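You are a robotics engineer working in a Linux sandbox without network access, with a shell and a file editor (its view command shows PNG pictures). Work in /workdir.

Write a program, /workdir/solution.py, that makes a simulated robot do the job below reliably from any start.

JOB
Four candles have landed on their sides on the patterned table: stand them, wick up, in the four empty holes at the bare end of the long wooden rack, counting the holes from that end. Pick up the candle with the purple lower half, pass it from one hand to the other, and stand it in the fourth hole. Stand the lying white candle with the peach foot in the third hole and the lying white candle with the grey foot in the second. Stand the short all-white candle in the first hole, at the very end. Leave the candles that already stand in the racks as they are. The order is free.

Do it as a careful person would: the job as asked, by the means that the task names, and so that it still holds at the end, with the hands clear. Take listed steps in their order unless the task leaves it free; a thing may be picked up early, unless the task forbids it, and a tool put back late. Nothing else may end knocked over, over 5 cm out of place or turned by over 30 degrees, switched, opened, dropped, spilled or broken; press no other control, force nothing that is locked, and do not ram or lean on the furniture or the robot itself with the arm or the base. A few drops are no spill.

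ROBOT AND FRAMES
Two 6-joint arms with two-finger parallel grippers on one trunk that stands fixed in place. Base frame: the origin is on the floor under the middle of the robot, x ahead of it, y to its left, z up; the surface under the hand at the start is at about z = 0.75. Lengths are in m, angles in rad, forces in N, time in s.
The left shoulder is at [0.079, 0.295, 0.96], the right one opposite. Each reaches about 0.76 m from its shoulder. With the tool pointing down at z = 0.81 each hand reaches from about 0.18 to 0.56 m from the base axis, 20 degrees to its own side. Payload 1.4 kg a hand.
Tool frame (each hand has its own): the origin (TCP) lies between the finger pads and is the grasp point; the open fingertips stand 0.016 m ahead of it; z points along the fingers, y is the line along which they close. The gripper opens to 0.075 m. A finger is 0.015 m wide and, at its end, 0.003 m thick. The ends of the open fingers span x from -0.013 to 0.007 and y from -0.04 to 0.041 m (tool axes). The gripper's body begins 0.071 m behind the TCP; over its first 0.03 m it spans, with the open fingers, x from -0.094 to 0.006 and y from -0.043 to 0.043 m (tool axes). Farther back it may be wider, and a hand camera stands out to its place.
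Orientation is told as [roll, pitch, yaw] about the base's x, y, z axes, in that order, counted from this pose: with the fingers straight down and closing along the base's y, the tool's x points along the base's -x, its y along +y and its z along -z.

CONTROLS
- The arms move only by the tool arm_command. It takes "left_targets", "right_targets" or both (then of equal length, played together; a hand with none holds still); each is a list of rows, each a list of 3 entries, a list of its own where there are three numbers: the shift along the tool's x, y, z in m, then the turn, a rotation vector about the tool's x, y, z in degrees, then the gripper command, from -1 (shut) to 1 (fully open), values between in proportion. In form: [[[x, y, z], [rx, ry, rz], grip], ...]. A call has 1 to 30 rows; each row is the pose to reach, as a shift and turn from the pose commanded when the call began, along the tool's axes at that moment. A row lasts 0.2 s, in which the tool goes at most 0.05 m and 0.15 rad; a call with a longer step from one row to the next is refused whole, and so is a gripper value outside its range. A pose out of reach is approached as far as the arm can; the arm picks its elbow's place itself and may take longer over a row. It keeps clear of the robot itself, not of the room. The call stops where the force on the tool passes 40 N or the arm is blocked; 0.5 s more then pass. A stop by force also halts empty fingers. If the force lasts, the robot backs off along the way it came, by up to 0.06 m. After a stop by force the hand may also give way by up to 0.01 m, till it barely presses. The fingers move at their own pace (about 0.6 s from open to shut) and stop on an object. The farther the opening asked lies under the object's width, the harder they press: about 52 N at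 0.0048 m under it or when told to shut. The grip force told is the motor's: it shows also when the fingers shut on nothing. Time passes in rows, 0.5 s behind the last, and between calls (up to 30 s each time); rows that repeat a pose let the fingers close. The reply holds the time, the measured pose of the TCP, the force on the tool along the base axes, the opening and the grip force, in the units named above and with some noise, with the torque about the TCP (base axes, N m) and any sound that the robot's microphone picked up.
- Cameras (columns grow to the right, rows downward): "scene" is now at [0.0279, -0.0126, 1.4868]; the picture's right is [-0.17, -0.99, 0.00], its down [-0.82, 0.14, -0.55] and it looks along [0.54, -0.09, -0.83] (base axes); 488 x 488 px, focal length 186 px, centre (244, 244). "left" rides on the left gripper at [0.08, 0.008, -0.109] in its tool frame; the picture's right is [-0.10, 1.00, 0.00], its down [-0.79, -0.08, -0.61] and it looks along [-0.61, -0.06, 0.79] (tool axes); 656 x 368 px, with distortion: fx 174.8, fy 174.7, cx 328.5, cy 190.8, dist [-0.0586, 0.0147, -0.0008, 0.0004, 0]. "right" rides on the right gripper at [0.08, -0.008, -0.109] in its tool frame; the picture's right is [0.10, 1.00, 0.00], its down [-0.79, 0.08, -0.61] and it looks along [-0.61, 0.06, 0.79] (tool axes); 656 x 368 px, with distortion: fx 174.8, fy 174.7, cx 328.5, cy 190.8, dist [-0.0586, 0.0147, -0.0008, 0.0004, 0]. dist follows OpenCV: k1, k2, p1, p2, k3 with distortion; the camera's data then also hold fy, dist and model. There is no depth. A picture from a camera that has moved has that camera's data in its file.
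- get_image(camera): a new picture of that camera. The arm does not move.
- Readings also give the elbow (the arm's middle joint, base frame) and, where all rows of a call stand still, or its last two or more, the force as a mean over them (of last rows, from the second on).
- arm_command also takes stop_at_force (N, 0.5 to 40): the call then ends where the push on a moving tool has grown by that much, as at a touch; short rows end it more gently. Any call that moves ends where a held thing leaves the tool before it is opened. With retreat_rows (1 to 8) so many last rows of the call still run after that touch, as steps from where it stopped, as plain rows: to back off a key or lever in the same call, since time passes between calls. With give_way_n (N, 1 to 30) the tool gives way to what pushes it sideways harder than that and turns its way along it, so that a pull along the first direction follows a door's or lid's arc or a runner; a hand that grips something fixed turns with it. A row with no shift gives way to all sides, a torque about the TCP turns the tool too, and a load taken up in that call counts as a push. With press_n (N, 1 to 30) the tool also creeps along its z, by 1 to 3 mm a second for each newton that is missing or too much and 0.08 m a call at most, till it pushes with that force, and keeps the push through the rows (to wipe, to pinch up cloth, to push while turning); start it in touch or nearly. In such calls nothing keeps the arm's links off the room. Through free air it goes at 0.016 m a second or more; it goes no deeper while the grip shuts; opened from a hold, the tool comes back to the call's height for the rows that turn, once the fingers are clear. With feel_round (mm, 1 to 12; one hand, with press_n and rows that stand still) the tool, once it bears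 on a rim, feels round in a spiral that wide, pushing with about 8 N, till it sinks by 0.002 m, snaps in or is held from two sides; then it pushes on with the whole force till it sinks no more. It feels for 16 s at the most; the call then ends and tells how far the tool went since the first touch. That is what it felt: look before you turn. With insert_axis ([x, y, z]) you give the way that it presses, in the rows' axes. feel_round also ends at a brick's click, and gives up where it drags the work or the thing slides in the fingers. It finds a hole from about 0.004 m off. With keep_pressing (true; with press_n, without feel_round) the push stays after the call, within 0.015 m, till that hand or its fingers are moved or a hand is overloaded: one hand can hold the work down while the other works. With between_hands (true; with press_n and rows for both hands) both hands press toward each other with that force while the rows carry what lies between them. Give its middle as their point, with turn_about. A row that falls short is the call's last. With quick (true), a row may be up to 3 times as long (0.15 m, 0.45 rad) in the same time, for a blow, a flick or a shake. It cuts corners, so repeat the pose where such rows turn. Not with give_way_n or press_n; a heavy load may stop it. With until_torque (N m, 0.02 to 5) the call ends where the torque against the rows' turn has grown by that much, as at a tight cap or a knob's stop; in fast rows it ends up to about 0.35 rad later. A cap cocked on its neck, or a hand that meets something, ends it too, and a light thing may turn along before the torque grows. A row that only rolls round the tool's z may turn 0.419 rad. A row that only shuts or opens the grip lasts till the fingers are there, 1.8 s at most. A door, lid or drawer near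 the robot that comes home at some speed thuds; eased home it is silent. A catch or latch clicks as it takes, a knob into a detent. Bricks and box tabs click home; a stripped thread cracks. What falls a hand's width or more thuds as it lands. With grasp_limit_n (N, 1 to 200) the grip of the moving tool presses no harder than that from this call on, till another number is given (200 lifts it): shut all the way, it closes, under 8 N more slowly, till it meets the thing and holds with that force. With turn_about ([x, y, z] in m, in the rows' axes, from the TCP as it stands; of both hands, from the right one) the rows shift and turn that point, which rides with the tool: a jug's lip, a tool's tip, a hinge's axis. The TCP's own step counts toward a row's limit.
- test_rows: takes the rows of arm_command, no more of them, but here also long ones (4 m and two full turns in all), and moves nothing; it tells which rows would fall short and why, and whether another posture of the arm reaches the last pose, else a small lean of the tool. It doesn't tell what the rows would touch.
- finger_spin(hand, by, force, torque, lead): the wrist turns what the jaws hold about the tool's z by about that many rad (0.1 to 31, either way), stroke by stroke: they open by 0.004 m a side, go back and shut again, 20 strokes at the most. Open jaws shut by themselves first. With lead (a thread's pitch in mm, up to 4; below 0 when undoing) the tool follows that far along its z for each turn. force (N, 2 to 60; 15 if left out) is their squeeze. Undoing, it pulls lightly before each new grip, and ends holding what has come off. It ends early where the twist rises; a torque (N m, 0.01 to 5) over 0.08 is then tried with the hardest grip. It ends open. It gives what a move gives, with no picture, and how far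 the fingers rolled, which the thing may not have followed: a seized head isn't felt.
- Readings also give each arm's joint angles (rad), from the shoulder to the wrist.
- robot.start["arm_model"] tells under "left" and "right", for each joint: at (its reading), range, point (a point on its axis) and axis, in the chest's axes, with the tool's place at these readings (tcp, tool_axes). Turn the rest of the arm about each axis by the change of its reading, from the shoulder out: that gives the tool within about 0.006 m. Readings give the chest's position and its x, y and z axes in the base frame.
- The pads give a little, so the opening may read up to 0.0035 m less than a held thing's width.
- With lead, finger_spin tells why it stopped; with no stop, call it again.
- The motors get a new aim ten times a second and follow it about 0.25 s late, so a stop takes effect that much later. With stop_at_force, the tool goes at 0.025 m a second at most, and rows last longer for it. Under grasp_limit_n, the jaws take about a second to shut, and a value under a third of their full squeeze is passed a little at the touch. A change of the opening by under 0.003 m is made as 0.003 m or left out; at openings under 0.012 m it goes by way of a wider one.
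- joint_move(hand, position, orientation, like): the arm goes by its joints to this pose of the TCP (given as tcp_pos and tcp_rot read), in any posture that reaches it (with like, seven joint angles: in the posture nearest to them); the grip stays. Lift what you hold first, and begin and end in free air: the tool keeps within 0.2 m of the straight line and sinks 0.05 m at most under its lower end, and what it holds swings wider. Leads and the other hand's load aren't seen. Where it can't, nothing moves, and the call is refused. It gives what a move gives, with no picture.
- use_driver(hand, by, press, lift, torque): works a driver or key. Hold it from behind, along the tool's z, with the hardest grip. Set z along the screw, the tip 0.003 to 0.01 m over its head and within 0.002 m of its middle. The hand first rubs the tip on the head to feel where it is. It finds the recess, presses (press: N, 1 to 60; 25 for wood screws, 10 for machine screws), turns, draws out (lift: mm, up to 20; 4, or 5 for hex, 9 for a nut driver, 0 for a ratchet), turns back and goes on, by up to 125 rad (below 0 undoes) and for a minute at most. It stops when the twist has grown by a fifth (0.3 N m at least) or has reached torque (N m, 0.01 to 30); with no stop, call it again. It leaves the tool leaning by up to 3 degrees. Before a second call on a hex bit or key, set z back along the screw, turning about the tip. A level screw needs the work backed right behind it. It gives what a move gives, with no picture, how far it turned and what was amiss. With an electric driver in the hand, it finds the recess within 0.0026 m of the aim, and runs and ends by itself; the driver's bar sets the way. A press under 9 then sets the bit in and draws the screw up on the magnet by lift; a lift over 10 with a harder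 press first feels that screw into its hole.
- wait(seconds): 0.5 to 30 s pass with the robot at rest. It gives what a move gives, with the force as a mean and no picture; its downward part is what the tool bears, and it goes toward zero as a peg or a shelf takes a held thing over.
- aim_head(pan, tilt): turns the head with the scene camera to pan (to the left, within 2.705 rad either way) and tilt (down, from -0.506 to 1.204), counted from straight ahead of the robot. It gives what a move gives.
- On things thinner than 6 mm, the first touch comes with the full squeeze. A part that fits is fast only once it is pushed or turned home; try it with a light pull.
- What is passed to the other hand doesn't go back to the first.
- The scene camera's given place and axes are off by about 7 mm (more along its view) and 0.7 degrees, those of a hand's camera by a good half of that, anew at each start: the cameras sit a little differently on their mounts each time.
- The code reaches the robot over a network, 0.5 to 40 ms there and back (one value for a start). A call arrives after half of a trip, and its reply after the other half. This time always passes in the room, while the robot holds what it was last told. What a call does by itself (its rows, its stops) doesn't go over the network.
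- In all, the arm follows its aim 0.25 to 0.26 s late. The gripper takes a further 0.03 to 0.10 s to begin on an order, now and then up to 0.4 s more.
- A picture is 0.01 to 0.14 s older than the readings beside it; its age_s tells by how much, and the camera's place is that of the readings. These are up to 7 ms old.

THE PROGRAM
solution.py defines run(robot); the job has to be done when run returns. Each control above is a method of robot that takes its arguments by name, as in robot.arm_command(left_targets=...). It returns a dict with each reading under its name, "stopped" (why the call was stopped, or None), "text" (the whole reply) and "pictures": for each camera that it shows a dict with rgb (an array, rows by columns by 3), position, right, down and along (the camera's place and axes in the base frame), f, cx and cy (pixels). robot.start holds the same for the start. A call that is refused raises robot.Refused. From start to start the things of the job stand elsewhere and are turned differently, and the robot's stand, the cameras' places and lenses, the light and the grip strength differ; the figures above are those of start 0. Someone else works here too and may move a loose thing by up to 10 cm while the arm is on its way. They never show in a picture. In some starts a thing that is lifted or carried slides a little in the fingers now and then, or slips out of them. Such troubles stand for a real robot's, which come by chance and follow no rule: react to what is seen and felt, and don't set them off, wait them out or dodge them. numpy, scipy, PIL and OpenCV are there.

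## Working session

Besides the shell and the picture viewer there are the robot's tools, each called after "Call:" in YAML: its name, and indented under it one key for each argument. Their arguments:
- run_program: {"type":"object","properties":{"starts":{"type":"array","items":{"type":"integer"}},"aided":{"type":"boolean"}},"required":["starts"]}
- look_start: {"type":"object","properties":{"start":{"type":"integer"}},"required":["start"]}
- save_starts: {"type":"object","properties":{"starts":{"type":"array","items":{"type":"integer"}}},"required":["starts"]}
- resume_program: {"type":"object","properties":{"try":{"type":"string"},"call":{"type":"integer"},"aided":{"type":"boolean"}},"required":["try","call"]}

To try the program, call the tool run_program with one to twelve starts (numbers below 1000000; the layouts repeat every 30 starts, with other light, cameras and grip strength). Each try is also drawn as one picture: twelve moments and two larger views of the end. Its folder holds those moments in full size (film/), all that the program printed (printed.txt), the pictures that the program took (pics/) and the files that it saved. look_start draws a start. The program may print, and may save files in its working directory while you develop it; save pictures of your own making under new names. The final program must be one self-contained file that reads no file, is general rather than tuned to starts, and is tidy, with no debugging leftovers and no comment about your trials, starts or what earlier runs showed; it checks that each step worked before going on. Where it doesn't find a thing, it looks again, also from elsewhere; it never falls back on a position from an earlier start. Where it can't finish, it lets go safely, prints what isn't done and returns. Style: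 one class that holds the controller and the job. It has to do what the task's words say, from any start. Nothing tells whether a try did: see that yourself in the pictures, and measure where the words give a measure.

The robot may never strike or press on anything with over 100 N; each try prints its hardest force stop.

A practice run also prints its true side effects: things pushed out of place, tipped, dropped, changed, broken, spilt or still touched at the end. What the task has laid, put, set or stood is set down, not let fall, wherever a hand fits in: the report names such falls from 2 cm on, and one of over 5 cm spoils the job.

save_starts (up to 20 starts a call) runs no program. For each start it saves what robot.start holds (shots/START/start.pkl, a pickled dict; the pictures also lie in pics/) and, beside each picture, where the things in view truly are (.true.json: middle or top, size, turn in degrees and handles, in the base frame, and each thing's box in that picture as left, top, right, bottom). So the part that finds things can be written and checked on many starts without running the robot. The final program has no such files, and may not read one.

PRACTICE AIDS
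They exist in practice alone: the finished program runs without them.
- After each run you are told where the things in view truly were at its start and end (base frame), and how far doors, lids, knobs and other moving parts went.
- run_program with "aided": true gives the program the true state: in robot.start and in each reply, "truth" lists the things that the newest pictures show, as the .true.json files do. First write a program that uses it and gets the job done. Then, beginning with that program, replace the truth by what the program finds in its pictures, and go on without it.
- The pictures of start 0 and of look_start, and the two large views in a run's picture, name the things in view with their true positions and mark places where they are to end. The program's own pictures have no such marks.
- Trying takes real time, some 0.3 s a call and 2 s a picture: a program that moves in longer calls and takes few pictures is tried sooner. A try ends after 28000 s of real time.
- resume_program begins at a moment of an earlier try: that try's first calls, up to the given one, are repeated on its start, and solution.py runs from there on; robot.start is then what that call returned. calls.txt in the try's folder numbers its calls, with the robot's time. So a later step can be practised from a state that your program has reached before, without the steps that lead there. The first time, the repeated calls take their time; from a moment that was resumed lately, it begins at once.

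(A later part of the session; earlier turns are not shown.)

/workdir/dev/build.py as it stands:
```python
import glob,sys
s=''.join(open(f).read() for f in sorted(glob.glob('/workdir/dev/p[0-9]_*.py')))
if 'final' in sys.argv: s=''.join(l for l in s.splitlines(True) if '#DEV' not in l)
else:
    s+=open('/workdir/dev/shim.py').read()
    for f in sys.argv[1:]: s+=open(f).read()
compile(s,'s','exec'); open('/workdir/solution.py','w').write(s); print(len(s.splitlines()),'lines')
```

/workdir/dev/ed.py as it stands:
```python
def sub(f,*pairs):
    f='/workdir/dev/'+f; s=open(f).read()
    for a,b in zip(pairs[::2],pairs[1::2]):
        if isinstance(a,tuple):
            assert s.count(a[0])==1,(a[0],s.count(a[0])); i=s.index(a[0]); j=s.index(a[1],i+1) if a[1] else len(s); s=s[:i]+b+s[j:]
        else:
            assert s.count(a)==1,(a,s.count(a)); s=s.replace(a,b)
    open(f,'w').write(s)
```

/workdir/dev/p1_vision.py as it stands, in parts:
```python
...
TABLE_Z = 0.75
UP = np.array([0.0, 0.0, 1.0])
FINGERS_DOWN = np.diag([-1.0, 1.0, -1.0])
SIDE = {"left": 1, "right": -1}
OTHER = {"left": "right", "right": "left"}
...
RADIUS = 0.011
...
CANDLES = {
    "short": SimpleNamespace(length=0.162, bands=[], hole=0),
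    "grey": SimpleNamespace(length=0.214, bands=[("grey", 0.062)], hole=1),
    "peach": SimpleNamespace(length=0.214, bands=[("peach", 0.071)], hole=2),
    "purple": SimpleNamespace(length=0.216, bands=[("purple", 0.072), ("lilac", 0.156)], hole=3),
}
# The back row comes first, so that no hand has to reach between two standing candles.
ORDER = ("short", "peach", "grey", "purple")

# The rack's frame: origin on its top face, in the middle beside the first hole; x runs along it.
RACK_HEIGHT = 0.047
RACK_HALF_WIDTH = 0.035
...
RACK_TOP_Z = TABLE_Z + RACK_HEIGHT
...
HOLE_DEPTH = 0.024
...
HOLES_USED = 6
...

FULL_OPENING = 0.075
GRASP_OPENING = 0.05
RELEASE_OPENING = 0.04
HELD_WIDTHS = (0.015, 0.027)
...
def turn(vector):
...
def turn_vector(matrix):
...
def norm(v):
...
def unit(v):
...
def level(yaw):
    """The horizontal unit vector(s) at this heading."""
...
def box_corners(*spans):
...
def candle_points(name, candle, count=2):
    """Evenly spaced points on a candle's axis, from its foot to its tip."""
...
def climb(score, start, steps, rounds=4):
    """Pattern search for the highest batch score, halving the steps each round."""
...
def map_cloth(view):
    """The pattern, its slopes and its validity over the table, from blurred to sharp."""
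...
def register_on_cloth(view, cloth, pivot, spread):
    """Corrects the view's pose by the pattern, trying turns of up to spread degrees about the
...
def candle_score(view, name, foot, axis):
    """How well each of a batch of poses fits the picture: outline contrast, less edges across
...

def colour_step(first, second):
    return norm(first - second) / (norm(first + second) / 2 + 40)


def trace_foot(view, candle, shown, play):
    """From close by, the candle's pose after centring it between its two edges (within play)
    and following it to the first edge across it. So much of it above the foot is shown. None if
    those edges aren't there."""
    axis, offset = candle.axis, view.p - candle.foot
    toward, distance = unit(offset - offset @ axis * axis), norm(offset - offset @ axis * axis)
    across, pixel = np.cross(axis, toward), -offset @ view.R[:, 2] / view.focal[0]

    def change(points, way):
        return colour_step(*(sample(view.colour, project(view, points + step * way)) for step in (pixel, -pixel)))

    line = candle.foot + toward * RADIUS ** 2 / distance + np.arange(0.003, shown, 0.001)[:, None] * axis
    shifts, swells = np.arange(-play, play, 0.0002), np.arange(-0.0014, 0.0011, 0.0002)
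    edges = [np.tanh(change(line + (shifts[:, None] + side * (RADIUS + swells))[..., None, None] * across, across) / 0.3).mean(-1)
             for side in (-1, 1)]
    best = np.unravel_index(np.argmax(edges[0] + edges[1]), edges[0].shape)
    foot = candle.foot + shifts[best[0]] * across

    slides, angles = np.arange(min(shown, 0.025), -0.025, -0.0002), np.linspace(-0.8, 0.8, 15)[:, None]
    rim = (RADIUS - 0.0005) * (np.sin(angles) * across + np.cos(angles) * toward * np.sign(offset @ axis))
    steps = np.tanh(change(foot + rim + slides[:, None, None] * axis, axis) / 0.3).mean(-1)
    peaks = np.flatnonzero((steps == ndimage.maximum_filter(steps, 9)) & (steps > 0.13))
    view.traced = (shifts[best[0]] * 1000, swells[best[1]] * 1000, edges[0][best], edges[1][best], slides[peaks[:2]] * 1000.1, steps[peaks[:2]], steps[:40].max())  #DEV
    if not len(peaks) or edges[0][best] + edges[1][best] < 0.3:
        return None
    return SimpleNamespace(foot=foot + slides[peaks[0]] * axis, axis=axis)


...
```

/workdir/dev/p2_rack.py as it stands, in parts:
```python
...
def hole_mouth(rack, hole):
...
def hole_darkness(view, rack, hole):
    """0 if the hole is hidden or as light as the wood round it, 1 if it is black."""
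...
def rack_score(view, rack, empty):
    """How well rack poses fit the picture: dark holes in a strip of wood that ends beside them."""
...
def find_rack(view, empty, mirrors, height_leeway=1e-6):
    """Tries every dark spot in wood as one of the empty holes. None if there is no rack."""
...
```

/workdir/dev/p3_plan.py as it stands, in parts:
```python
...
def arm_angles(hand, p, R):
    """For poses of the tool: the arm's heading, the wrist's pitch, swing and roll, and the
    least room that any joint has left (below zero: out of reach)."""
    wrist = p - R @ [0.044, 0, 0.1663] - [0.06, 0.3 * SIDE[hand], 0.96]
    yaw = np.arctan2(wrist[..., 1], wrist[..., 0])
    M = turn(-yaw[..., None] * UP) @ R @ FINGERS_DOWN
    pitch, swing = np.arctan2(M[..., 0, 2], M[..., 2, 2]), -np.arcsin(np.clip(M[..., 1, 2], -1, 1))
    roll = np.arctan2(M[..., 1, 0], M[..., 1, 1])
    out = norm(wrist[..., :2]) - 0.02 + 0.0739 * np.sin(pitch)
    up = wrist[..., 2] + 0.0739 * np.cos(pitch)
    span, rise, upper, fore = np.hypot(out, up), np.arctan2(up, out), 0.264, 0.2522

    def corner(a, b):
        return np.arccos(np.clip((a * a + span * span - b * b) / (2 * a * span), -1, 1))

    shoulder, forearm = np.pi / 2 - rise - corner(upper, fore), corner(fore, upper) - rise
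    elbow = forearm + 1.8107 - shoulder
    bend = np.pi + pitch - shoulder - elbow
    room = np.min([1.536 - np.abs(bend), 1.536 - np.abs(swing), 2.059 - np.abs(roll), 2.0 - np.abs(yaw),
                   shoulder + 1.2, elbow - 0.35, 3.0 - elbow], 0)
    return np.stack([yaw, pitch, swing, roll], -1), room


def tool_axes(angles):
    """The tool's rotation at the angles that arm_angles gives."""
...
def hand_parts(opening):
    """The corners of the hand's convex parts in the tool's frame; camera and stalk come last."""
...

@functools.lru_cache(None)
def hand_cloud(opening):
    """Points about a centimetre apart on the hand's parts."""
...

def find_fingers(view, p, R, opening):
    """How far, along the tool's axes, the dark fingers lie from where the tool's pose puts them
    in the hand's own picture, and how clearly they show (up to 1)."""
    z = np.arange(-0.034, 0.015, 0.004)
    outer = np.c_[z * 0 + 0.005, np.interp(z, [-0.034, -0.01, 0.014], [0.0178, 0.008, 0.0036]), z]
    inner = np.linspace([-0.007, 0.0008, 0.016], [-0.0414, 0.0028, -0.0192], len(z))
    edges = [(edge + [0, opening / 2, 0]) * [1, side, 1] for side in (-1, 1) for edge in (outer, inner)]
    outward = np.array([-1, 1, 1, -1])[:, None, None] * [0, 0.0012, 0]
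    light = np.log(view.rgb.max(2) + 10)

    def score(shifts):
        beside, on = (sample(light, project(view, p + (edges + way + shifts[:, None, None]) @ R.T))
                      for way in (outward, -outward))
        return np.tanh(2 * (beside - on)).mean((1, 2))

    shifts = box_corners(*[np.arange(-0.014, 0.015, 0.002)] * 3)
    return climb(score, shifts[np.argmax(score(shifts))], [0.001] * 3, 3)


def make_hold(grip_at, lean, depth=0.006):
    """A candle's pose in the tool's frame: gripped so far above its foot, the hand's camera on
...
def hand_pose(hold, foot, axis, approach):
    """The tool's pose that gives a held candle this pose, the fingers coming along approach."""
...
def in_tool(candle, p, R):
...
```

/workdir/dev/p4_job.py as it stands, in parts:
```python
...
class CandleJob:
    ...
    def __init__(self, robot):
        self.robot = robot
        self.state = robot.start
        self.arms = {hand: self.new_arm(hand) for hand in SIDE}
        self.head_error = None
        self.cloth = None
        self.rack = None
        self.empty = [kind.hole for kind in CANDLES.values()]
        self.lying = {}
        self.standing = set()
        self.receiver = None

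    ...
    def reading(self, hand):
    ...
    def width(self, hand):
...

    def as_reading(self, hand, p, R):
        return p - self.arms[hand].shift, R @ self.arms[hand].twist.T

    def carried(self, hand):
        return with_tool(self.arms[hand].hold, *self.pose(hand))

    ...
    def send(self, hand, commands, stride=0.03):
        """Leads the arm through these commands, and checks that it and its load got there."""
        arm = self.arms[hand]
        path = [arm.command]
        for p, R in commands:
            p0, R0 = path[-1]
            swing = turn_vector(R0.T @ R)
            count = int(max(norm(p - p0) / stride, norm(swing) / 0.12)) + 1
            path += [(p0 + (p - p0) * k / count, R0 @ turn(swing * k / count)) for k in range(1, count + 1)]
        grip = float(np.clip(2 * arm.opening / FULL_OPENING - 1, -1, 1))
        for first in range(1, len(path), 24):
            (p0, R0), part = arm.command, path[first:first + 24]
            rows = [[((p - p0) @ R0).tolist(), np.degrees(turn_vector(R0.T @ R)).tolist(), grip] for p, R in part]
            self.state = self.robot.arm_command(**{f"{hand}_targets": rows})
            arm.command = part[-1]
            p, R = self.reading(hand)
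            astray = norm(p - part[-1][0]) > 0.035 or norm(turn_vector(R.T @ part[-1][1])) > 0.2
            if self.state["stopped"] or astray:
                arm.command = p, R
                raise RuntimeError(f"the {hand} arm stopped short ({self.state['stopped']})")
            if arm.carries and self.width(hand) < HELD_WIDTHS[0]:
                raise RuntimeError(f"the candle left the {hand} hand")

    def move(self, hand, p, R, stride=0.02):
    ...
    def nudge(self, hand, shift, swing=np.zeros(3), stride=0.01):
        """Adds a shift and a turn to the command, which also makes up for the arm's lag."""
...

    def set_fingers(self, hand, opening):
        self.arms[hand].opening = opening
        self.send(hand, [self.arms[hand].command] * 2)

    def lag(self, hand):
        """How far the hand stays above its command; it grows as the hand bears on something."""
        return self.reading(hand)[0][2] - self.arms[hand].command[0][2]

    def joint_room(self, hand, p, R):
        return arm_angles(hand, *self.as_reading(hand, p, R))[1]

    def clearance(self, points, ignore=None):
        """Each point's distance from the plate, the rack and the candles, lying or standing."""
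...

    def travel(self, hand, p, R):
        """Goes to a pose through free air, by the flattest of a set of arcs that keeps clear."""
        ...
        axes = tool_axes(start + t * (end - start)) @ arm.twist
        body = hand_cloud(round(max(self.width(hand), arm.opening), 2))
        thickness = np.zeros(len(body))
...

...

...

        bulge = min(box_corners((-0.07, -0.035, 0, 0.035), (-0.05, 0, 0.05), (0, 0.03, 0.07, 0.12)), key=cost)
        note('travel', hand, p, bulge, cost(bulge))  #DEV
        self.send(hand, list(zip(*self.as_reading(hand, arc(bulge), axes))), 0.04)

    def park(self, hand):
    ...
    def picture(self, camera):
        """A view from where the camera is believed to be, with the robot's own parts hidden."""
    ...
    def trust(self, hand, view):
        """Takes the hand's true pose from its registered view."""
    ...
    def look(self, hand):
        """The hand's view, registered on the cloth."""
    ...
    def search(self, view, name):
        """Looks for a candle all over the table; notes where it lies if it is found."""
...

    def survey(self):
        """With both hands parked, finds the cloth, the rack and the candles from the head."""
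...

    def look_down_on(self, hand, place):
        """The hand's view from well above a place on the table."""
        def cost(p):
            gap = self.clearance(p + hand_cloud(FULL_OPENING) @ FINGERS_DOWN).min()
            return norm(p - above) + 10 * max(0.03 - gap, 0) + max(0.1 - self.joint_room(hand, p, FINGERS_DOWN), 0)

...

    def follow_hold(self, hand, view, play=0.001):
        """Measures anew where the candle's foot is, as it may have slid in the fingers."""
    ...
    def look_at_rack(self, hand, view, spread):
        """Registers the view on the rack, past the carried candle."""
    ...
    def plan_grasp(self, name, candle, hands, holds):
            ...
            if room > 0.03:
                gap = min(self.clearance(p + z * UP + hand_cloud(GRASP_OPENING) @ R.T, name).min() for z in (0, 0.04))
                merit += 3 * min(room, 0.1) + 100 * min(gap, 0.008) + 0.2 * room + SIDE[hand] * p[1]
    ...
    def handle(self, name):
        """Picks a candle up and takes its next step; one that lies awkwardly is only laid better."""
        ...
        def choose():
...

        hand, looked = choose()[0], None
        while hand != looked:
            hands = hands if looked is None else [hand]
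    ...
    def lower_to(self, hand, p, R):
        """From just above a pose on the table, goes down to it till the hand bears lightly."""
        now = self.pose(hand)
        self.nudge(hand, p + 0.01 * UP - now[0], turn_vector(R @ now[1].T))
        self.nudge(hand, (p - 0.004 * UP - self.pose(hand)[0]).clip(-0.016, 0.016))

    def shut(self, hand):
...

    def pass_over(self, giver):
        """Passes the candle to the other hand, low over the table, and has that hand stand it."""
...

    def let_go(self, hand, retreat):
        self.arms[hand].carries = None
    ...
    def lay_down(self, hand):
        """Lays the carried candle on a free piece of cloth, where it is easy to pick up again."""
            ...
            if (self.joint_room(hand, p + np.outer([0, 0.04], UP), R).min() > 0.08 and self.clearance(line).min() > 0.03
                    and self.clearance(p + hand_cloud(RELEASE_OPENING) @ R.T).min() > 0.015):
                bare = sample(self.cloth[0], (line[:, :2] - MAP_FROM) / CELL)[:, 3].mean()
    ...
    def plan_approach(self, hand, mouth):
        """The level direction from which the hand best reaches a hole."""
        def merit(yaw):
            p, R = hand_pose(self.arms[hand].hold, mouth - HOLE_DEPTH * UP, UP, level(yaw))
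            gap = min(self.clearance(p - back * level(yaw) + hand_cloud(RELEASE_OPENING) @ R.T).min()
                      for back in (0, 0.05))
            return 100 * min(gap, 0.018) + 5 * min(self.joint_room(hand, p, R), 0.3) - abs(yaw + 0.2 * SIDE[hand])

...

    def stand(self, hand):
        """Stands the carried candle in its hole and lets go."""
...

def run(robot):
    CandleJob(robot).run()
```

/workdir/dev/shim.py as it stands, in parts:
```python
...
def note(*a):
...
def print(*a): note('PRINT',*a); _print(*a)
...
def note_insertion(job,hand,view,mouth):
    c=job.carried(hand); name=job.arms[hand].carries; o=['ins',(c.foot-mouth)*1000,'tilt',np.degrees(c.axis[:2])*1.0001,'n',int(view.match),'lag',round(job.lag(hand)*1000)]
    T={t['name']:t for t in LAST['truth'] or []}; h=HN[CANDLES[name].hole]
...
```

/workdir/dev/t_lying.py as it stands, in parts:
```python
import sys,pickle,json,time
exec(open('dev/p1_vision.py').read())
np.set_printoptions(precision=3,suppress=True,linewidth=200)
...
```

View /workdir/v/a.png

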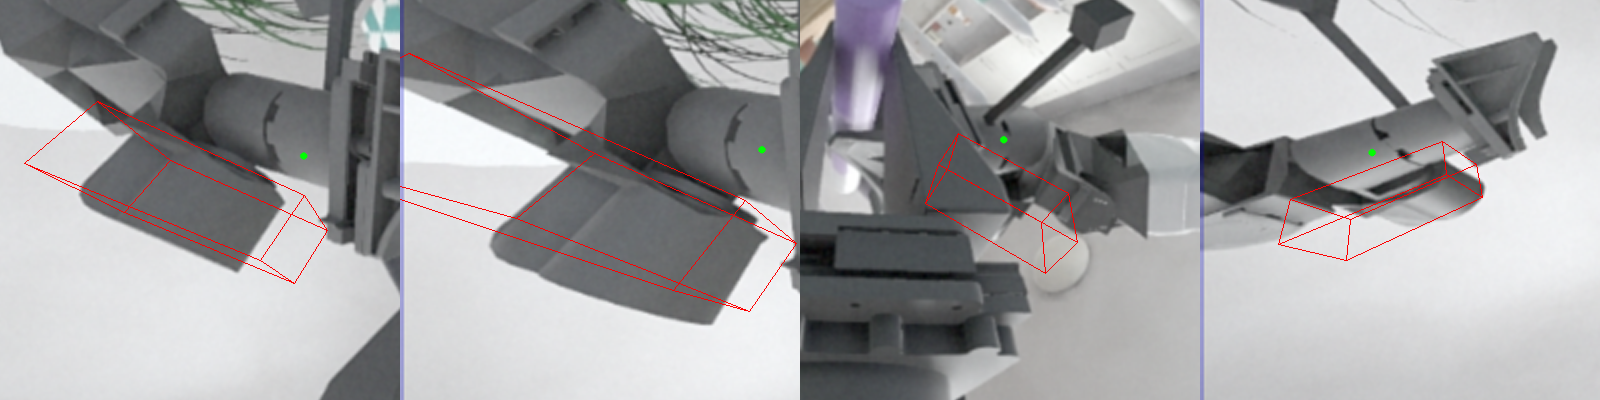

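```bash
cd /workdir/dev; cp -r /workdir/dev /tmp/dev_bak1; cat > e.py <<'E'
from ed import sub
sub('p3_plan.py',
'    wrist = p - R @ [0.044, 0, 0.1663] - [0.06, 0.3 * SIDE[hand], 0.96]\n',
'    wrist = p + R @ WRIST - [0.06, 0.3 * SIDE[hand], 0.96]\n',
('@functools.lru_cache(None)','def find_fingers'),
'''def cloud(parts):
    """Points about a centimetre apart on convex parts."""
    t = np.linspace(0, 1, 11)[:, None]
    points = np.vstack(parts + [a + t * (b - a) for part in parts for a, b in itertools.combinations(part, 2)])
    return points[np.unique(np.round(points / 0.016), axis=0, return_index=True)[1]]


@functools.lru_cache(None)
def hand_clouds(opening):
    """The points of the hand, and those of the wrist's housing, which neither swings nor rolls."""
    housing = [box_corners((-0.09, -0.035), (-0.028, 0.028), (-0.034, 0.028)),
               box_corners((-0.05, 0.03), (-0.035, 0.035), (-0.1, -0.04))]
    return cloud(hand_parts(opening)), cloud(housing)


def hand_points(hand, p, R, opening):
    """Points all over the hand and its wrist, for one or a batch of the tool's poses."""
    R = np.broadcast_to(R, p.shape + (3,))
    frames = (p, R), (p + R @ WRIST, tool_axes(arm_angles(hand, p, R)[0] * [1, 1, 0, 0]))
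    return np.concatenate([origin[..., None, :] + points @ axes.swapaxes(-1, -2)
                           for (origin, axes), points in zip(frames, hand_clouds(round(opening, 2)))], -2)


''')
sub('p1_vision.py',
'FULL_OPENING = 0.075\n','WRIST = np.array([-0.044, 0.0, -0.1663])\nFULL_OPENING = 0.075\n',
'''    return SimpleNamespace(foot=foot + slides[peaks[0]] * axis, axis=axis)
''','''    passed = np.cumsum(steps[peaks] - 0.1) - (steps[peaks] - 0.1)
    likely = np.minimum(steps[peaks], 0.35) - passed - 15 * np.minimum(np.abs(slides[peaks]), 0.008)
    return SimpleNamespace(foot=foot + slides[peaks[np.argmax(likely)]] * axis, axis=axis)
''',
'''def colour_step(first, second):''','''def fit_pinched(view, name, candle, pinch, normal):
    """The best-fitting pose, with its score, of a candle that may have slid and turned between
    two fingers, which pinch it at this point along this normal."""
    def pose(x):
        turns = turn(x[:, 2:] / 0.15 * normal)
        shifts = x[:, :1] * candle.axis + x[:, 1:2] * np.cross(normal, candle.axis)
        return pinch + turns @ (candle.foot - pinch) + shifts, turns @ candle.axis

    def score(x):
        return candle_score(view, name, *pose(x)) - np.abs(x) @ [3, 3, 1]

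    tries = box_corners([0], np.arange(-0.009, 0.01, 0.0015), np.arange(-0.051, 0.052, 0.0015))
    best, value = climb(score, tries[np.argmax(score(tries))], [0.002, 0.001, 0.001], 3)
    foot, axis = pose(best[None])
    view.fitted = best  #DEV
    return SimpleNamespace(foot=foot[0], axis=axis[0], score=value)


def colour_step(first, second):''')
sub('p4_job.py',
'''        self.head_error = None
''','''        self.head_error = 0.0
''',
('''            (p0, R0), part = arm.command''','''            if arm.carries and self.width'''),
'''            (p0, R0), part, stray = arm.command, path[first:first + 24], self.stray(hand)
            rows = [[((p - p0) @ R0).tolist(), np.degrees(turn_vector(R0.T @ R)).tolist(), grip] for p, R in part]
            self.state = self.robot.arm_command(**{f"{hand}_targets": rows})
            arm.command = self.reading(hand) if self.state["stopped"] else part[-1]
            if self.state["stopped"] or self.stray(hand) > stray + 0.035:
                raise RuntimeError(f"the {hand} arm stopped short: {self.state['stopped'] or 'held back'}")
''',
'''    def carried(self, hand):
''','''    def stray(self, hand):
        """How far the hand is from its command, its turn counted as at the wrist's distance."""
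        (p, R), (aim, axes) = self.reading(hand), self.arms[hand].command
        return norm(p - aim) + 0.15 * norm(turn_vector(R.T @ axes))

    def lag(self, hand):
        """How far the hand stays above its command; it grows as the hand bears on something."""
        return self.reading(hand)[0][2] - self.arms[hand].command[0][2]

    def carried(self, hand):
''',
('''    def lag(self, hand):
        """How far the hand stays above its command; it grows as the hand bears on something."""
        return self.reading(hand)[0][2] - self.arms[hand].command[0][2]

    def joint_room''','''(self, hand, p, R):'''),'    def joint_room',
'''    def travel(self, hand, p, R):''','''    def hand_gap(self, hand, p, R, opening, ignore=None):
        return self.clearance(hand_points(hand, p, R, opening), ignore).min()

    def travel(self, hand, p, R):''',
('''        body = hand_cloud(round(''','''            tight = '''),
'''        body = hand_points(hand, p0 + t * (p - p0), axes, max(self.width(hand), arm.opening))
        thickness = np.zeros(body.shape[1])
        if arm.carries:
            load = candle_points(arm.carries, arm.hold, 15) @ axes.swapaxes(1, 2)
            body = np.hstack([body, (p0 + t * (p - p0))[:, None] + load])
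            thickness = np.r_[thickness, [RADIUS] * 15]
        if self.stray(hand) > 0.025:
            arm.command = self.reading(hand)

        def arc(bulge):
            return p0 + t * (p - p0) + np.sin(np.pi * t) * bulge

        def cost(bulge):
            points = body + (np.sin(np.pi * t) * bulge)[:, None]
            gaps = (np.minimum(self.clearance(points), points[..., 2] - TABLE_Z) - thickness).min(1)
''',
'''        note('travel', hand, p, bulge, cost(bulge))  #DEV
''','''        note('travel', hand, p, bulge, cost(bulge), 'gap', (self.clearance(body + (np.sin(np.pi * t) * bulge)[:, None]) - thickness).min(), 'stray', self.stray(hand))  #DEV
''',
('''    def survey(self):''','''    def look_down_on'''),
'''    def find_the_rack(self):
        """Turns the head till it sees the rack with its four empty holes."""
        for pan, tilt in ((0, 0.72), (0, 0.9), (0.3, 0.72), (-0.3, 0.72)):
            self.state = self.robot.aim_head(pan=pan, tilt=tilt)
            view = self.picture("scene")
            rack = find_rack(view, self.empty, (-1, 1), 0.02)
            if rack:
                # The known spacing of the holes tells how high the camera truly is.
                self.head_error = (rack.origin[2] - RACK_TOP_Z) * view.R[:, 2] / view.R[2, 2]
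                return SimpleNamespace(origin=rack.origin - self.head_error, axes=rack.axes)
        raise RuntimeError("the rack isn't found")

    def survey(self):
        """With both hands parked, finds the cloth, the rack and the candles from the head."""
        for hand in SIDE:
            self.park(hand)
        self.rack = self.rack or self.find_the_rack()
        view = self.picture("scene")
        view.p = view.p - self.head_error
        self.cloth = map_cloth(view)
        rack = self.empty and find_rack(view, self.empty, [round(np.linalg.det(self.rack.axes))])
        if rack and norm(rack.origin - self.rack.origin) > 0.003 and (
                rack_score(view, rack, self.empty) > rack_score(view, self.rack, self.empty) + 0.1):
            self.rack = rack
        note('rack', self.rack.origin, self.rack.axes[0], view.rack_score, rack and rack.origin, np.array([hole_darkness(view, self.rack, hole) for hole in range(HOLES_USED)]), self.head_error)  #DEV
        self.empty = [hole for hole in range(HOLES_USED) if hole_darkness(view, self.rack, hole) > 0.45]
        self.standing = {name for name, kind in CANDLES.items() if kind.hole not in self.empty}
        self.lying = {}
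        for name in ("purple", "peach", "grey", "short"):
            if name not in self.standing:
                self.search(view, name)

''',
'''            gap = self.clearance(p + hand_cloud(FULL_OPENING) @ FINGERS_DOWN).min()
''','''            gap = self.hand_gap(hand, p, FINGERS_DOWN, FULL_OPENING)
''',
'''    def follow_hold(self''','''    def look_around(self, name):
        """Has the hands look for a candle that the head doesn't see."""
        for hand, side in SIDE.items():
            self.park(OTHER[hand])
            for y in (0.28 * side, 0.05 * side):
                if self.search(self.look_down_on(hand, np.array([0.28, y])), name):
                    return
        raise RuntimeError(f"the {name} candle isn't found")

    def follow_hold(self''',
'''min(self.clearance(p + z * UP + hand_cloud(GRASP_OPENING) @ R.T, name).min() for z in (0, 0.04))''',
'''self.hand_gap(hand, p + np.outer([0, 0.04], UP), R, GRASP_OPENING, name)''',
'''        hand, looked = choose()[0], None
''','''        if name not in self.lying:
            self.look_around(name)
        hand, looked = choose()[0], None
''',
('''    def pass_over(self, giver):''','''    def let_go'''),
'''    def plan_meeting(self, holds, axis, approach):
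        """The place of the candle's foot that leaves both hands the most room."""
        def merit(foot):
            rooms, gaps = [], []
            for hand in SIDE:
                p, R = hand_pose(holds[hand], foot, axis, approach[hand])
                p = p - np.outer([0, 0.06], approach[hand])
                rooms.append(self.joint_room(hand, p, R).min())
                gaps.append(self.hand_gap(hand, p, R, FULL_OPENING))
            return 30 * min(*gaps, 0.035) + 5 * min(*rooms, 0.2) - norm(foot - [0.28, 0, TABLE_Z])

        return max(box_corners(np.arange(0.22, 0.35, 0.02), np.arange(-0.12, 0.1, 0.04), (0.82, 0.85)), key=merit)

    def watch_offer(self, giver, taker):
        """Measures with the taker's camera how the candle sits in the giver's fingers."""
        arm, view, (p, R) = self.arms[giver], self.look(taker), self.pose(giver)
        candle = fit_pinched(view, arm.carries, self.carried(giver), p, R[:, 1])
        note('offer', view.fitted * 1000.1, candle.score)  #DEV
        if candle.score < 0.05:
            raise RuntimeError("the candle isn't offered as meant")
        arm.hold = in_tool(candle, p, R)
        return candle

    def pass_over(self, giver):
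        """Passes the candle to the other hand, low over the table, and has that hand stand it."""
        taker, name = OTHER[giver], self.arms[giver].carries
        holds = {giver: self.arms[giver].hold, taker: make_hold(0.09, 22, 0.002)}
        axis, across = unit(np.array([1.0, 0.0, 0.36])), np.array([0.0, 1.0, 0.0])
        approach = {hand: unit(np.cross(across, axis) - 1.4 * side * across) for hand, side in SIDE.items()}
        foot = self.plan_meeting(holds, axis, approach)
        note('meeting', foot)  #DEV
        self.travel(giver, *hand_pose(holds[giver], foot, axis, approach[giver]))
        self.travel(taker, *hand_pose(holds[taker], foot - 0.06 * approach[taker], axis, approach[taker]))
        self.follow_hold(giver, self.look(giver))
        for distance in (0.03, 0, 0):
            candle = self.watch_offer(giver, taker)
            p, R = hand_pose(holds[taker], candle.foot - distance * approach[taker], candle.axis, approach[taker])
            note('taker at', (self.pose(taker)[0] - p) * 1000)  #DEV
            self.arms[taker].opening = GRASP_OPENING
            self.correct(taker, p, R)
        self.shut(taker)
        self.arms[taker].hold = in_tool(self.carried(giver), *self.pose(taker))
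        self.arms[taker].carries, self.receiver = name, taker
        note('passed', self.arms[taker].hold.foot * 1000, self.arms[taker].hold.axis, 'planned', holds[taker].foot * 1000, holds[taker].axis)  #DEV
        self.let_go(giver, -0.06 * approach[giver])
        self.park(giver)

        # Alone, the taker's fingers centre the candle between them.
        hold = self.arms[taker].hold
        hold.foot, hold.axis = hold.foot * [1, 0, 1], unit(hold.axis * [1, 0, 1])
        if not self.follow_hold(taker, self.look(taker), 0.003):
            raise RuntimeError("the candle isn't held as meant")
        self.stand(taker)

''',
'''    def set_fingers(self''','''    def correct(self, hand, p, R):
        """Nudges the hand by what it lacks of this pose."""
        now, axes = self.pose(hand)
        self.nudge(hand, p - now, turn_vector(R @ axes.T))

    def set_fingers(self''',
'''        now = self.pose(hand)
        self.nudge(hand, p + 0.01 * UP - now[0], turn_vector(R @ now[1].T))
''','''        self.correct(hand, p + 0.01 * UP, R)
''',
'''self.clearance(p + hand_cloud(RELEASE_OPENING) @ R.T).min() > 0.015''','''self.hand_gap(hand, p, R, RELEASE_OPENING) > 0.015''',
'''            gap = min(self.clearance(p - back * level(yaw) + hand_cloud(RELEASE_OPENING) @ R.T).min()
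                      for back in (0, 0.05))
''','''            gap = self.hand_gap(hand, p - np.outer([0, 0.05], level(yaw)), R, RELEASE_OPENING)
''',
('''    def stand(self, hand):''','''def run(robot):'''),
'''    def steer(self, hand, shift, swing):
        """Shifts the carried candle's foot and turns the candle about it."""
        lever = self.pose(hand)[0] - self.carried(hand).foot
        self.nudge(hand, shift + np.cross(swing, lever), swing, 0.006)

    def enter_hole(self, hand, aim, approach):
        """Lowers the candle's foot onto the aim, by sight while the hole shows and then by the
        readings. Tells whether it went in, rather than coming to bear on the rim."""
        lean, sideways = unit(UP + 0.08 * approach), np.cross(UP, approach)
        self.move(hand, *hand_pose(self.arms[hand].hold, aim + 0.024 * UP, lean, approach))
        lowest, stalled = np.inf, 0
        for step in range(40):
            if lowest > 0.011 and stalled < 0.006:
                view = self.picture(hand)
                self.follow_hold(hand, view)
                self.look_at_rack(hand, view, 0.003 if step else 0.009)
                note_insertion(self, hand, view, hole_mouth(self.rack, CANDLES[self.arms[hand].carries].hole))  #DEV
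            candle = self.carried(hand)
            ahead, aside, height = np.array([approach, sideways, UP]) @ (candle.foot - aim)
            note('  at', np.array([ahead, aside, height, self.lag(hand), stalled]) * 1000, np.degrees(candle.axis @ approach))  #DEV
            if height < lowest - 0.001:
                lowest, stalled = height, 0
            if height < -0.01 or stalled > 0.011 or self.lag(hand) > 0.02:
                break
            aligned = abs(aside) < 0.0007 and abs(ahead) < 0.002
            sink = max(0.4 * (height - 0.005), 0.003 if aligned or height < 0.002 else 0.0005)
            free = height > 0.002 and stalled < 0.006
            self.steer(hand, -0.8 * ahead * free * approach - aside * sideways - sink * UP,
                       0.7 * np.cross(candle.axis, lean) * (height > 0.01))
            stalled += sink
        return height < -0.01

    def learn_from_touch(self, hand):
        """The foot rests on the rack, so its height tells how far it is along the line of sight."""
        arm, candle, (p, R) = self.arms[hand], self.carried(hand), self.pose(hand)
        sight = unit(candle.foot - p - R @ arm.lens_at)
        farther = np.clip((candle.foot[2] - RACK_TOP_Z) / max(-sight[2], 0.2), -0.006, 0.012)
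        arm.hold.foot = arm.hold.foot + farther * sight @ R
        note('touch', farther * 1000); note_insertion(self, hand, self.picture(hand), hole_mouth(self.rack, CANDLES[arm.carries].hole))  #DEV

    def seat(self, hand, approach):
        """Pushes the candle gently down to the bottom of its hole, rocking it if it jams."""
        for lean in (0.02, -0.05, 0.08, -0.1):
            candle = self.carried(hand)
            sink = candle.foot[2] - RACK_TOP_Z + HOLE_DEPTH + 0.007 - self.lag(hand)
            self.steer(hand, -sink * UP, np.cross(candle.axis, unit(UP + lean * approach)))
            note('seated', (self.carried(hand).foot - hole_mouth(self.rack, CANDLES[self.arms[hand].carries].hole)) * 1000, self.lag(hand))  #DEV
            if self.carried(hand).foot[2] < RACK_TOP_Z - HOLE_DEPTH + 0.006:
                return
        raise RuntimeError("the candle jams in its hole")

    def stand(self, hand):
        """Stands the carried candle in its hole and lets go."""
        arm, hole = self.arms[hand], CANDLES[self.arms[hand].carries].hole
        mouth = hole_mouth(self.rack, hole)
        approach = self.plan_approach(hand, mouth)
        self.travel(hand, *hand_pose(arm.hold, mouth + 0.06 * (UP - approach), unit(UP + 0.25 * approach), approach))
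        view = self.picture(hand)
        self.follow_hold(hand, view)
        if register_on_cloth(view, self.cloth, self.pose(hand)[0], 2):
            self.trust(hand, view)
        note('stage', view.match)  #DEV
        self.look_at_rack(hand, view, 0.009)

        # As the foot takes load, the soft wrist slides it onward; so it is aimed a little short.
        for short_by in (0.0015, 0.002, 0.006, -0.002, 0.01):
            if self.enter_hole(hand, mouth - short_by * approach, approach):
                break
            self.learn_from_touch(hand)
            self.nudge(hand, (0.03 + self.lag(hand)) * UP)
        else:
            raise RuntimeError("the candle doesn't go into its hole")
        self.seat(hand, approach)
        self.empty.remove(hole)
        self.let_go(hand, -0.06 * approach + 0.015 * UP)

    # ---- the job

    def recover(self):
        """After a setback, draws empty hands back and has a full one lay its candle down."""
        for hand, arm in self.arms.items():
            if self.width(hand) < HELD_WIDTHS[0]:
                arm.carries = None
        holder = max(SIDE, key=lambda hand: (self.arms[hand].carries is not None, hand == self.receiver))
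        for hand in (OTHER[holder], holder):
            if hand == holder and self.arms[hand].carries:
                self.nudge(hand, (0.04 + max(self.lag(hand), 0)) * UP)
                self.lay_down(hand)
            elif self.arms[hand].opening < FULL_OPENING:
                self.let_go(hand, -0.04 * self.pose(hand)[1][:, 2])
                self.park(hand)

    def run(self):
        tries, setback = dict.fromkeys(ORDER, 0), False
        for _ in range(ROUNDS):
            try:
                if setback:
                    self.recover()
                setback = False
                self.survey()
                waiting = [name for name in ORDER if name not in self.standing and tries[name] < TRIES]
                if not waiting:
                    break
                name = min(waiting, key=lambda name: tries[name] // 3)
                tries[name] += 1
                self.handle(name)
            except (RuntimeError, self.robot.Refused) as error:
                print(f"Setback: {error}")
                setback = True
        for name in set(ORDER) - self.standing:
            print(f"Not done: the {name} candle doesn't stand in hole {CANDLES[name].hole + 1}.")


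''')
sub('p1_vision.py','''ORDER = ("short", "peach", "grey", "purple")
''','''ORDER = ("short", "peach", "grey", "purple")
TRIES = 7
ROUNDS = 24
''')
sub('shim.py',"'n',int(view.match)","'n',int(getattr(view,'match',0))")
E
python e.py; cd ..; grep -n hand_cloud\( dev/p*.py; python dev/build.py
```

```text
1403 lines
```

Call:
run_program:
  starts: [7,0,1]
  aided: true

```text
start 7: the program ran to its end; ended at 407 s after 294 calls; force stops 0; side effects: none; picture: runs/012_start7/film.png
truly, at the start (base frame, m): lilac dipped candle middle [0.383, -0.15, 0.761], turned 90.0 degrees; third free rack hole top [0.482, 0.068, 0.773], turned 90.0 degrees; drying block middle [1.676, -1.034, 0.823], turned 90.0 degrees; peach dipped candle middle [0.349, 0.167, 0.761], turned 90.0 degrees; fourth free rack hole top [0.512, 0.018, 0.773], turned 90.0 degrees; grey dipped candle middle [0.349, 0.067, 0.761], turned 90.0 degrees; fifth free rack hole top [0.482, -0.032, 0.773], turned 90.0 degrees; short candle middle [0.357, -0.05, 0.761], turned 90.0 degrees; last free rack hole top [0.512, -0.082, 0.773], turned 90.0 degrees; dotted candle middle [0.475, 0.267, 0.875], turned 159.0 degrees; mint dipped candle middle [0.499, 0.231, 0.875], turned 161.0 degrees; gold dot candle middle [0.512, 0.118, 0.886], turned -150.0 degrees; copper painted candle middle [0.497, 0.297, 0.876], turned 160.0 degrees; cloud pattern candle middle [0.472, 0.339, 0.875], turned 157.0 degrees; spotted candle middle [0.498, 0.364, 0.878], turned 159.0 degrees; end drying rack middle [0.498, 0.15, 0.773], turned 90.0 degrees
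truly, at the end (base frame, m): lilac dipped candle middle [0.487, 0.069, 0.886], turned -173.0 degrees; third free rack hole top [0.486, 0.068, 0.773], turned 91.0 degrees; drying block middle [1.676, -1.034, 0.823], turned 90.0 degrees; peach dipped candle middle [0.518, 0.019, 0.886], turned 101.0 degrees; fourth free rack hole top [0.517, 0.019, 0.773], turned 91.0 degrees; grey dipped candle middle [0.488, -0.032, 0.886], turned 89.0 degrees; fifth free rack hole top [0.487, -0.032, 0.773], turned 91.0 degrees; short candle middle [0.519, -0.081, 0.86], turned 113.0 degrees; last free rack hole top [0.518, -0.081, 0.773], turned 91.0 degrees; paint brush middle [0.402, 0.516, 0.809], turned -43.0 degrees; mobile phone middle [0.185, 0.468, 0.754], turned 92.0 degrees; paint brush middle [0.397, 0.528, 0.804], turned -45.0 degrees; plastic pot middle [0.394, 0.377, 0.775], turned 90.0 degrees; cloud pattern candle middle [0.473, 0.338, 0.875], turned 158.0 degrees; ribbed glass middle [0.315, 0.597, 0.806], turned 90.0 degrees; fir sprig candle middle [0.495, 0.453, 0.879], turned 156.0 degrees
Setback: the candle doesn't go into its hole
Setback: the left arm stopped short: stopped in row 1 (left hand): the held thing left the tool; the commanded pose is now the measured one
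Setback: no hand can get at the candle
Setback: the purple candle isn't found
Setback: the purple candle isn't found
Setback: the purple candle isn't found
Not done: the purple candle doesn't stand in hole 4.

start 0: the program ran to its end; ended at 316 s after 199 calls; force stops 0; side effects: none; picture: runs/012_start0/film.png
truly, at the start (base frame, m): lilac dipped candle middle [0.433, -0.1, 0.761], turned 90.0 degrees; third free rack hole top [0.532, 0.118, 0.773], turned 90.0 degrees; drying block middle [1.692, -1.003, 0.823], turned 11.0 degrees; peach dipped candle middle [0.399, 0.217, 0.761], turned 90.0 degrees; fourth free rack hole top [0.562, 0.068, 0.773], turned 90.0 degrees; grey dipped candle middle [0.399, 0.117, 0.761], turned 90.0 degrees; fifth free rack hole top [0.532, 0.018, 0.773], turned 90.0 degrees; short candle middle [0.407, 0.0, 0.761], turned 90.0 degrees; last free rack hole top [0.562, -0.032, 0.773], turned 90.0 degrees; gold dot candle middle [0.562, 0.168, 0.886], turned -150.0 degrees; dotted candle middle [0.525, 0.317, 0.875], turned 159.0 degrees; mint dipped candle middle [0.549, 0.281, 0.875], turned 161.0 degrees; copper painted candle middle [0.547, 0.347, 0.876], turned 160.0 degrees; end drying rack middle [0.548, 0.2, 0.773], turned 90.0 degrees; cloud pattern candle middle [0.522, 0.389, 0.875], turned 157.0 degrees; spotted candle middle [0.548, 0.414, 0.878], turned 159.0 degrees
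truly, at the end (base frame, m): lilac dipped candle middle [0.536, 0.118, 0.886], turned -161.0 degrees; third free rack hole top [0.534, 0.118, 0.773], turned 91.0 degrees; drying block middle [1.692, -1.003, 0.823], turned 11.0 degrees; peach dipped candle middle [0.566, 0.069, 0.886], turned 113.0 degrees; fourth free rack hole top [0.565, 0.068, 0.773], turned 91.0 degrees; grey dipped candle middle [0.536, 0.018, 0.886], turned 90.0 degrees; fifth free rack hole top [0.535, 0.018, 0.773], turned 91.0 degrees; short candle middle [0.567, -0.031, 0.86], turned 88.0 degrees; last free rack hole top [0.566, -0.032, 0.773], turned 91.0 degrees; mobile phone middle [0.235, 0.518, 0.754], turned 92.0 degrees; paint brush middle [0.452, 0.566, 0.809], turned -43.0 degrees; paint brush middle [0.447, 0.578, 0.804], turned -45.0 degrees; plastic pot middle [0.444, 0.427, 0.775], turned 90.0 degrees; ribbed glass middle [0.365, 0.647, 0.806], turned 90.0 degrees; cloud pattern candle middle [0.522, 0.388, 0.875], turned 157.0 degrees; spotted candle middle [0.548, 0.414, 0.878], turned 159.0 degrees
Setback: the peach candle isn't found
Setback: the peach candle isn't found

start 1: the program ran to its end; ended at 238 s after 169 calls; force stops 0; side effects: none; picture: runs/012_start1/film.png
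truly, at the start (base frame, m): lilac dipped candle middle [0.383, -0.1, 0.761], turned 90.0 degrees; third free rack hole top [0.482, 0.119, 0.773], turned 90.0 degrees; drying block middle [1.577, -1.0, 0.823], turned -99.0 degrees; peach dipped candle middle [0.348, 0.218, 0.761], turned 90.0 degrees; fourth free rack hole top [0.512, 0.069, 0.773], turned 90.0 degrees; grey dipped candle middle [0.349, 0.118, 0.761], turned 90.0 degrees; fifth free rack hole top [0.482, 0.019, 0.773], turned 90.0 degrees; short candle middle [0.357, 0.0, 0.761], turned 90.0 degrees; last free rack hole top [0.512, -0.031, 0.773], turned 90.0 degrees; dotted candle middle [0.475, 0.317, 0.875], turned 159.0 degrees; mint dipped candle middle [0.498, 0.281, 0.875], turned 161.0 degrees; gold dot candle middle [0.512, 0.169, 0.886], turned -150.0 degrees; copper painted candle middle [0.497, 0.347, 0.876], turned 160.0 degrees; cloud pattern candle middle [0.472, 0.389, 0.875], turned 157.0 degrees; end drying rack middle [0.498, 0.2, 0.773], turned 90.0 degrees; spotted candle middle [0.498, 0.414, 0.878], turned 159.0 degrees
truly, at the end (base frame, m): lilac dipped candle middle [0.484, 0.118, 0.886], turned -166.0 degrees; third free rack hole top [0.483, 0.118, 0.773], turned 90.0 degrees; drying block middle [1.577, -1.0, 0.823], turned -99.0 degrees; peach dipped candle middle [0.515, 0.068, 0.886], turned 142.0 degrees; fourth free rack hole top [0.513, 0.069, 0.773], turned 90.0 degrees; grey dipped candle middle [0.485, 0.018, 0.886], turned 89.0 degrees; fifth free rack hole top [0.484, 0.018, 0.773], turned 90.0 degrees; short candle middle [0.515, -0.031, 0.86], turned 108.0 degrees; last free rack hole top [0.514, -0.031, 0.773], turned 90.0 degrees; mobile phone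 middle [0.185, 0.518, 0.754], turned 92.0 degrees; plastic pot middle [0.394, 0.427, 0.775], turned 90.0 degrees; cloud pattern candle middle [0.472, 0.389, 0.875], turned 157.0 degrees; spotted candle middle [0.498, 0.414, 0.878], turned 159.0 degrees; fir sprig candle middle [0.495, 0.504, 0.879], turned 156.0 degrees; dotted candle middle [0.475, 0.317, 0.875], turned 159.0 degrees; ribbed glass middle [0.315, 0.647, 0.806], turned 90.0 degrees
```

```bash
cd /workdir; cat > dev/n.sh <<'E'
# n.sh RUN pattern [from to]
f=$(ls -d /workdir/runs/$1 | tail -1)/notes.txt
awk -v a=${3:-0} -v b=${4:-99999} '{c=substr($1,2)+0} c>=a && c<=b' $f | grep -E "$2" | cut -c1-170
E
chmod +x dev/n.sh; dev/n.sh 012_start7 'PRINT|REPLY|rack|plan |touch|seated|offer|meeting|lay '; echo; dev/n.sh 012_start0 'PRINT|REPLY|search peach|plan |touch|seated|offer|meeting|lay '
```

```text
c5 p1 rack [0.496 -0.062 0.797] [-0.004 1.000 -0.000] 1.566 [0.495 -0.062 0.797] [0.813 0.830 0.823 0.829 0.245 0.811] [-0.003 0.000 0.002]
c5 p1 plan short right stand (0.160 0.008 0.068 24.000)
c7 p2 plan short right stand (0.170 0.007 0.068 24.000)
c33 p8 seated [1.9 0.7 -23.0] 0.008
c37 p9 rack [0.496 -0.062 0.797] [-0.004 1.000 -0.000] 1.548 [0.499 -0.062 0.797] [0.237 0.764 0.779 0.800 0.295 0.800] [-0.003 0.000 0.002]
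c37 p9 plan peach left stand (0.580 0.007 0.080 15.000)
c39 p10 plan peach left stand (0.620 0.006 0.080 15.000)
c63 p16 seated [0.9 0.9 -23.9] 0.007
c67 p17 rack [0.496 -0.062 0.797] [-0.004 1.000 -0.000] 1.535 [0.500 -0.062 0.797] [0.242 0.759 0.377 0.791 0.302 0.808] [-0.003 0.000 0.002]
c67 p17 plan grey left stand (0.530 0.008 0.084 15.000)
c69 p18 plan grey left stand (0.540 0.006 0.080 15.000)
c94 p24 seated [-0.3 -0.8 -24.1] 0.007
c98 p25 rack [0.496 -0.062 0.797] [-0.004 1.000 -0.000] 1.504 [0.500 -0.062 0.797] [0.277 0.362 0.399 0.795 0.304 0.806] [-0.003 0.000 0.002]
c98 p25 plan purple right pass_over (0.640 0.009 0.033 -15.000)
c100 p26 plan purple right pass_over (0.640 0.010 0.033 -15.000)
c107 p28 meeting [0.280 0.040 0.850]
c111 p30 offer [-1.000 -0.000 0.500] 0.238
c113 p31 offer [0.5 -0.0 -1.3] 0.223
c115 p32 offer [0.000 -0.000 1.000] 0.195
c136 p36 touch 2.301
c152 p39 touch -0.531
c169 p43 touch -3.140
c185 p46 touch 0.665
c201 p49 touch -1.504
c203 p50 PRINT Setback: the candle doesn't go into its hole
c204 p50 lay [0.172 -0.050 0.761] -0.000
c212 p52 rack [0.496 -0.062 0.797] [-0.004 1.000 -0.000] 1.493 [0.500 -0.062 0.797] [0.278 0.364 0.400 0.792 0.239 0.803] [-0.003 0.000 0.002]
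c212 p52 plan purple left stand (0.290 0.041 0.092 24.000)
c214 p53 plan purple left stand (0.270 0.046 0.092 24.000)
c222 p55 REPLY stopped in row 1 (left hand): the held thing left the tool; the commanded pose is now the measured one {'stopped in row 1 (left hand)': 'the held thing lef
c222 p55 PRINT Setback: the left arm stopped short: stopped in row 1 (left hand): the held thing left the tool; the commanded pose is now the measured one
c226 p56 rack [0.496 -0.062 0.797] [-0.004 1.000 -0.000] 1.488 [0.500 -0.062 0.797] [0.281 0.357 0.391 0.792 0.230 0.795] [-0.003 0.000 0.002]
c226 p56 plan purple left stand (0.320 0.041 0.092 24.000)
c228 p57 plan purple left stand (0.310 0.046 0.092 24.000)
c253 p62 seated [2.0 0.6 -24.5] 0.006
c257 p63 rack [0.496 -0.062 0.797] [-0.004 1.000 -0.000] 1.459 [0.502 -0.062 0.797] [0.285 0.318 0.394 0.468 0.255 0.797] [-0.003 0.000 0.002]
c259 p64 PRINT Setback: no hand can get at the candle
c261 p65 rack [0.496 -0.062 0.797] [-0.004 1.000 -0.000] 1.307 [0.502 -0.062 0.797] [0.283 0.317 0.393 0.473 0.261 0.802] [-0.003 0.000 0.002]
c270 p69 PRINT Setback: the purple candle isn't found
c272 p70 rack [0.496 -0.062 0.797] [-0.004 1.000 -0.000] 1.304 [0.502 -0.062 0.797] [0.286 0.320 0.389 0.473 0.262 0.796] [-0.003 0.000 0.002]
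c281 p74 PRINT Setback: the purple candle isn't found
c283 p75 rack [0.496 -0.062 0.797] [-0.004 1.000 -0.000] 1.303 [0.502 -0.062 0.797] [0.283 0.316 0.393 0.466 0.255 0.794] [-0.003 0.000 0.002]
c292 p79 PRINT Setback: the purple candle isn't found
c294 p80 rack [0.496 -0.062 0.797] [-0.004 1.000 -0.000] 1.305 [0.502 -0.062 0.797] [0.285 0.316 0.394 0.468 0.259 0.798] [-0.003 0.000 0.002]
c294 p80 PRINT Not done: the purple candle doesn't stand in hole 4.

c5 p1 search peach [0.271 0.216 0.761] 0.000 0.391
c5 p1 plan short right lay_down (0.510 0.035 0.065 0.000)
c7 p2 plan short right lay_down (0.530 0.034 0.065 0.000)
c14 p4 lay [0.259 0.050 0.761] -0.000
c22 p6 search peach [0.271 0.216 0.761] 0.000 0.390
c22 p6 plan short left stand (0.130 0.006 0.092 24.000)
c24 p7 plan short left stand (0.110 0.008 0.092 24.000)
c51 p13 seated [2.0 0.3 -23.8] 0.007
c55 p14 search peach [0.271 0.215 0.761] 0.434 0.395
c55 p14 plan peach left stand (0.500 0.004 0.080 15.000)
c57 p15 search peach [0.273 0.216 0.761] 0.498 0.411
c57 p15 plan peach left lay_down (0.780 0.024 0.086 0.000)
c64 p17 lay [0.233 -0.000 0.761] -0.000
c72 p19 search peach [0.233 -0.003 0.761] 0.822 0.391
c72 p19 plan peach right stand (0.110 0.042 0.092 24.000)
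c74 p20 search peach [0.234 -0.001 0.761] 0.137 0.439
c74 p20 plan peach right stand (0.120 0.041 0.092 24.000)
c99 p26 seated [2.8 0.4 -25.1] 0.006
c104 p27 plan grey left stand (0.420 0.009 0.080 15.000)
c106 p28 plan grey left stand (0.410 0.008 0.080 15.000)
c130 p34 seated [1.1 -0.8 -23.9] 0.007
c134 p35 search peach [0.162 0.047 0.761] -72.782 0.075
c136 p36 search peach [0.470 0.156 0.761] -108.773 0.075
c138 p37 search peach [0.444 -0.096 0.761] 108.433 0.077
c141 p38 search peach [0.457 -0.130 0.761] -71.910 0.057
c143 p39 search peach [0.232 0.509 0.761] -70.568 0.047
c143 p39 PRINT Setback: the peach candle isn't found
c145 p40 plan purple right pass_over (0.920 0.052 0.033 -15.000)
c147 p41 plan purple right pass_over (0.910 0.053 0.033 -15.000)
c154 p43 meeting [0.300 0.040 0.820]
c158 p45 offer [-1.5 -0.0 0.5] 0.200
c160 p46 offer [0.000 -0.250 0.000] 0.198
c162 p47 offer [0.500 0.250 0.500] 0.195
c184 p51 seated [-0.5 -0.9 -24.8] 0.006
c188 p52 search peach [0.162 0.047 0.761] -72.782 0.076
c190 p53 search peach [0.300 -0.395 0.761] 72.841 0.025
c192 p54 search peach [0.446 -0.096 0.761] 108.967 0.081
c195 p55 search peach [0.445 -0.127 0.761] -104.591 0.061
c197 p56 search peach [0.231 0.509 0.761] -70.557 0.049
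c197 p56 PRINT Setback: the peach candle isn't found
```

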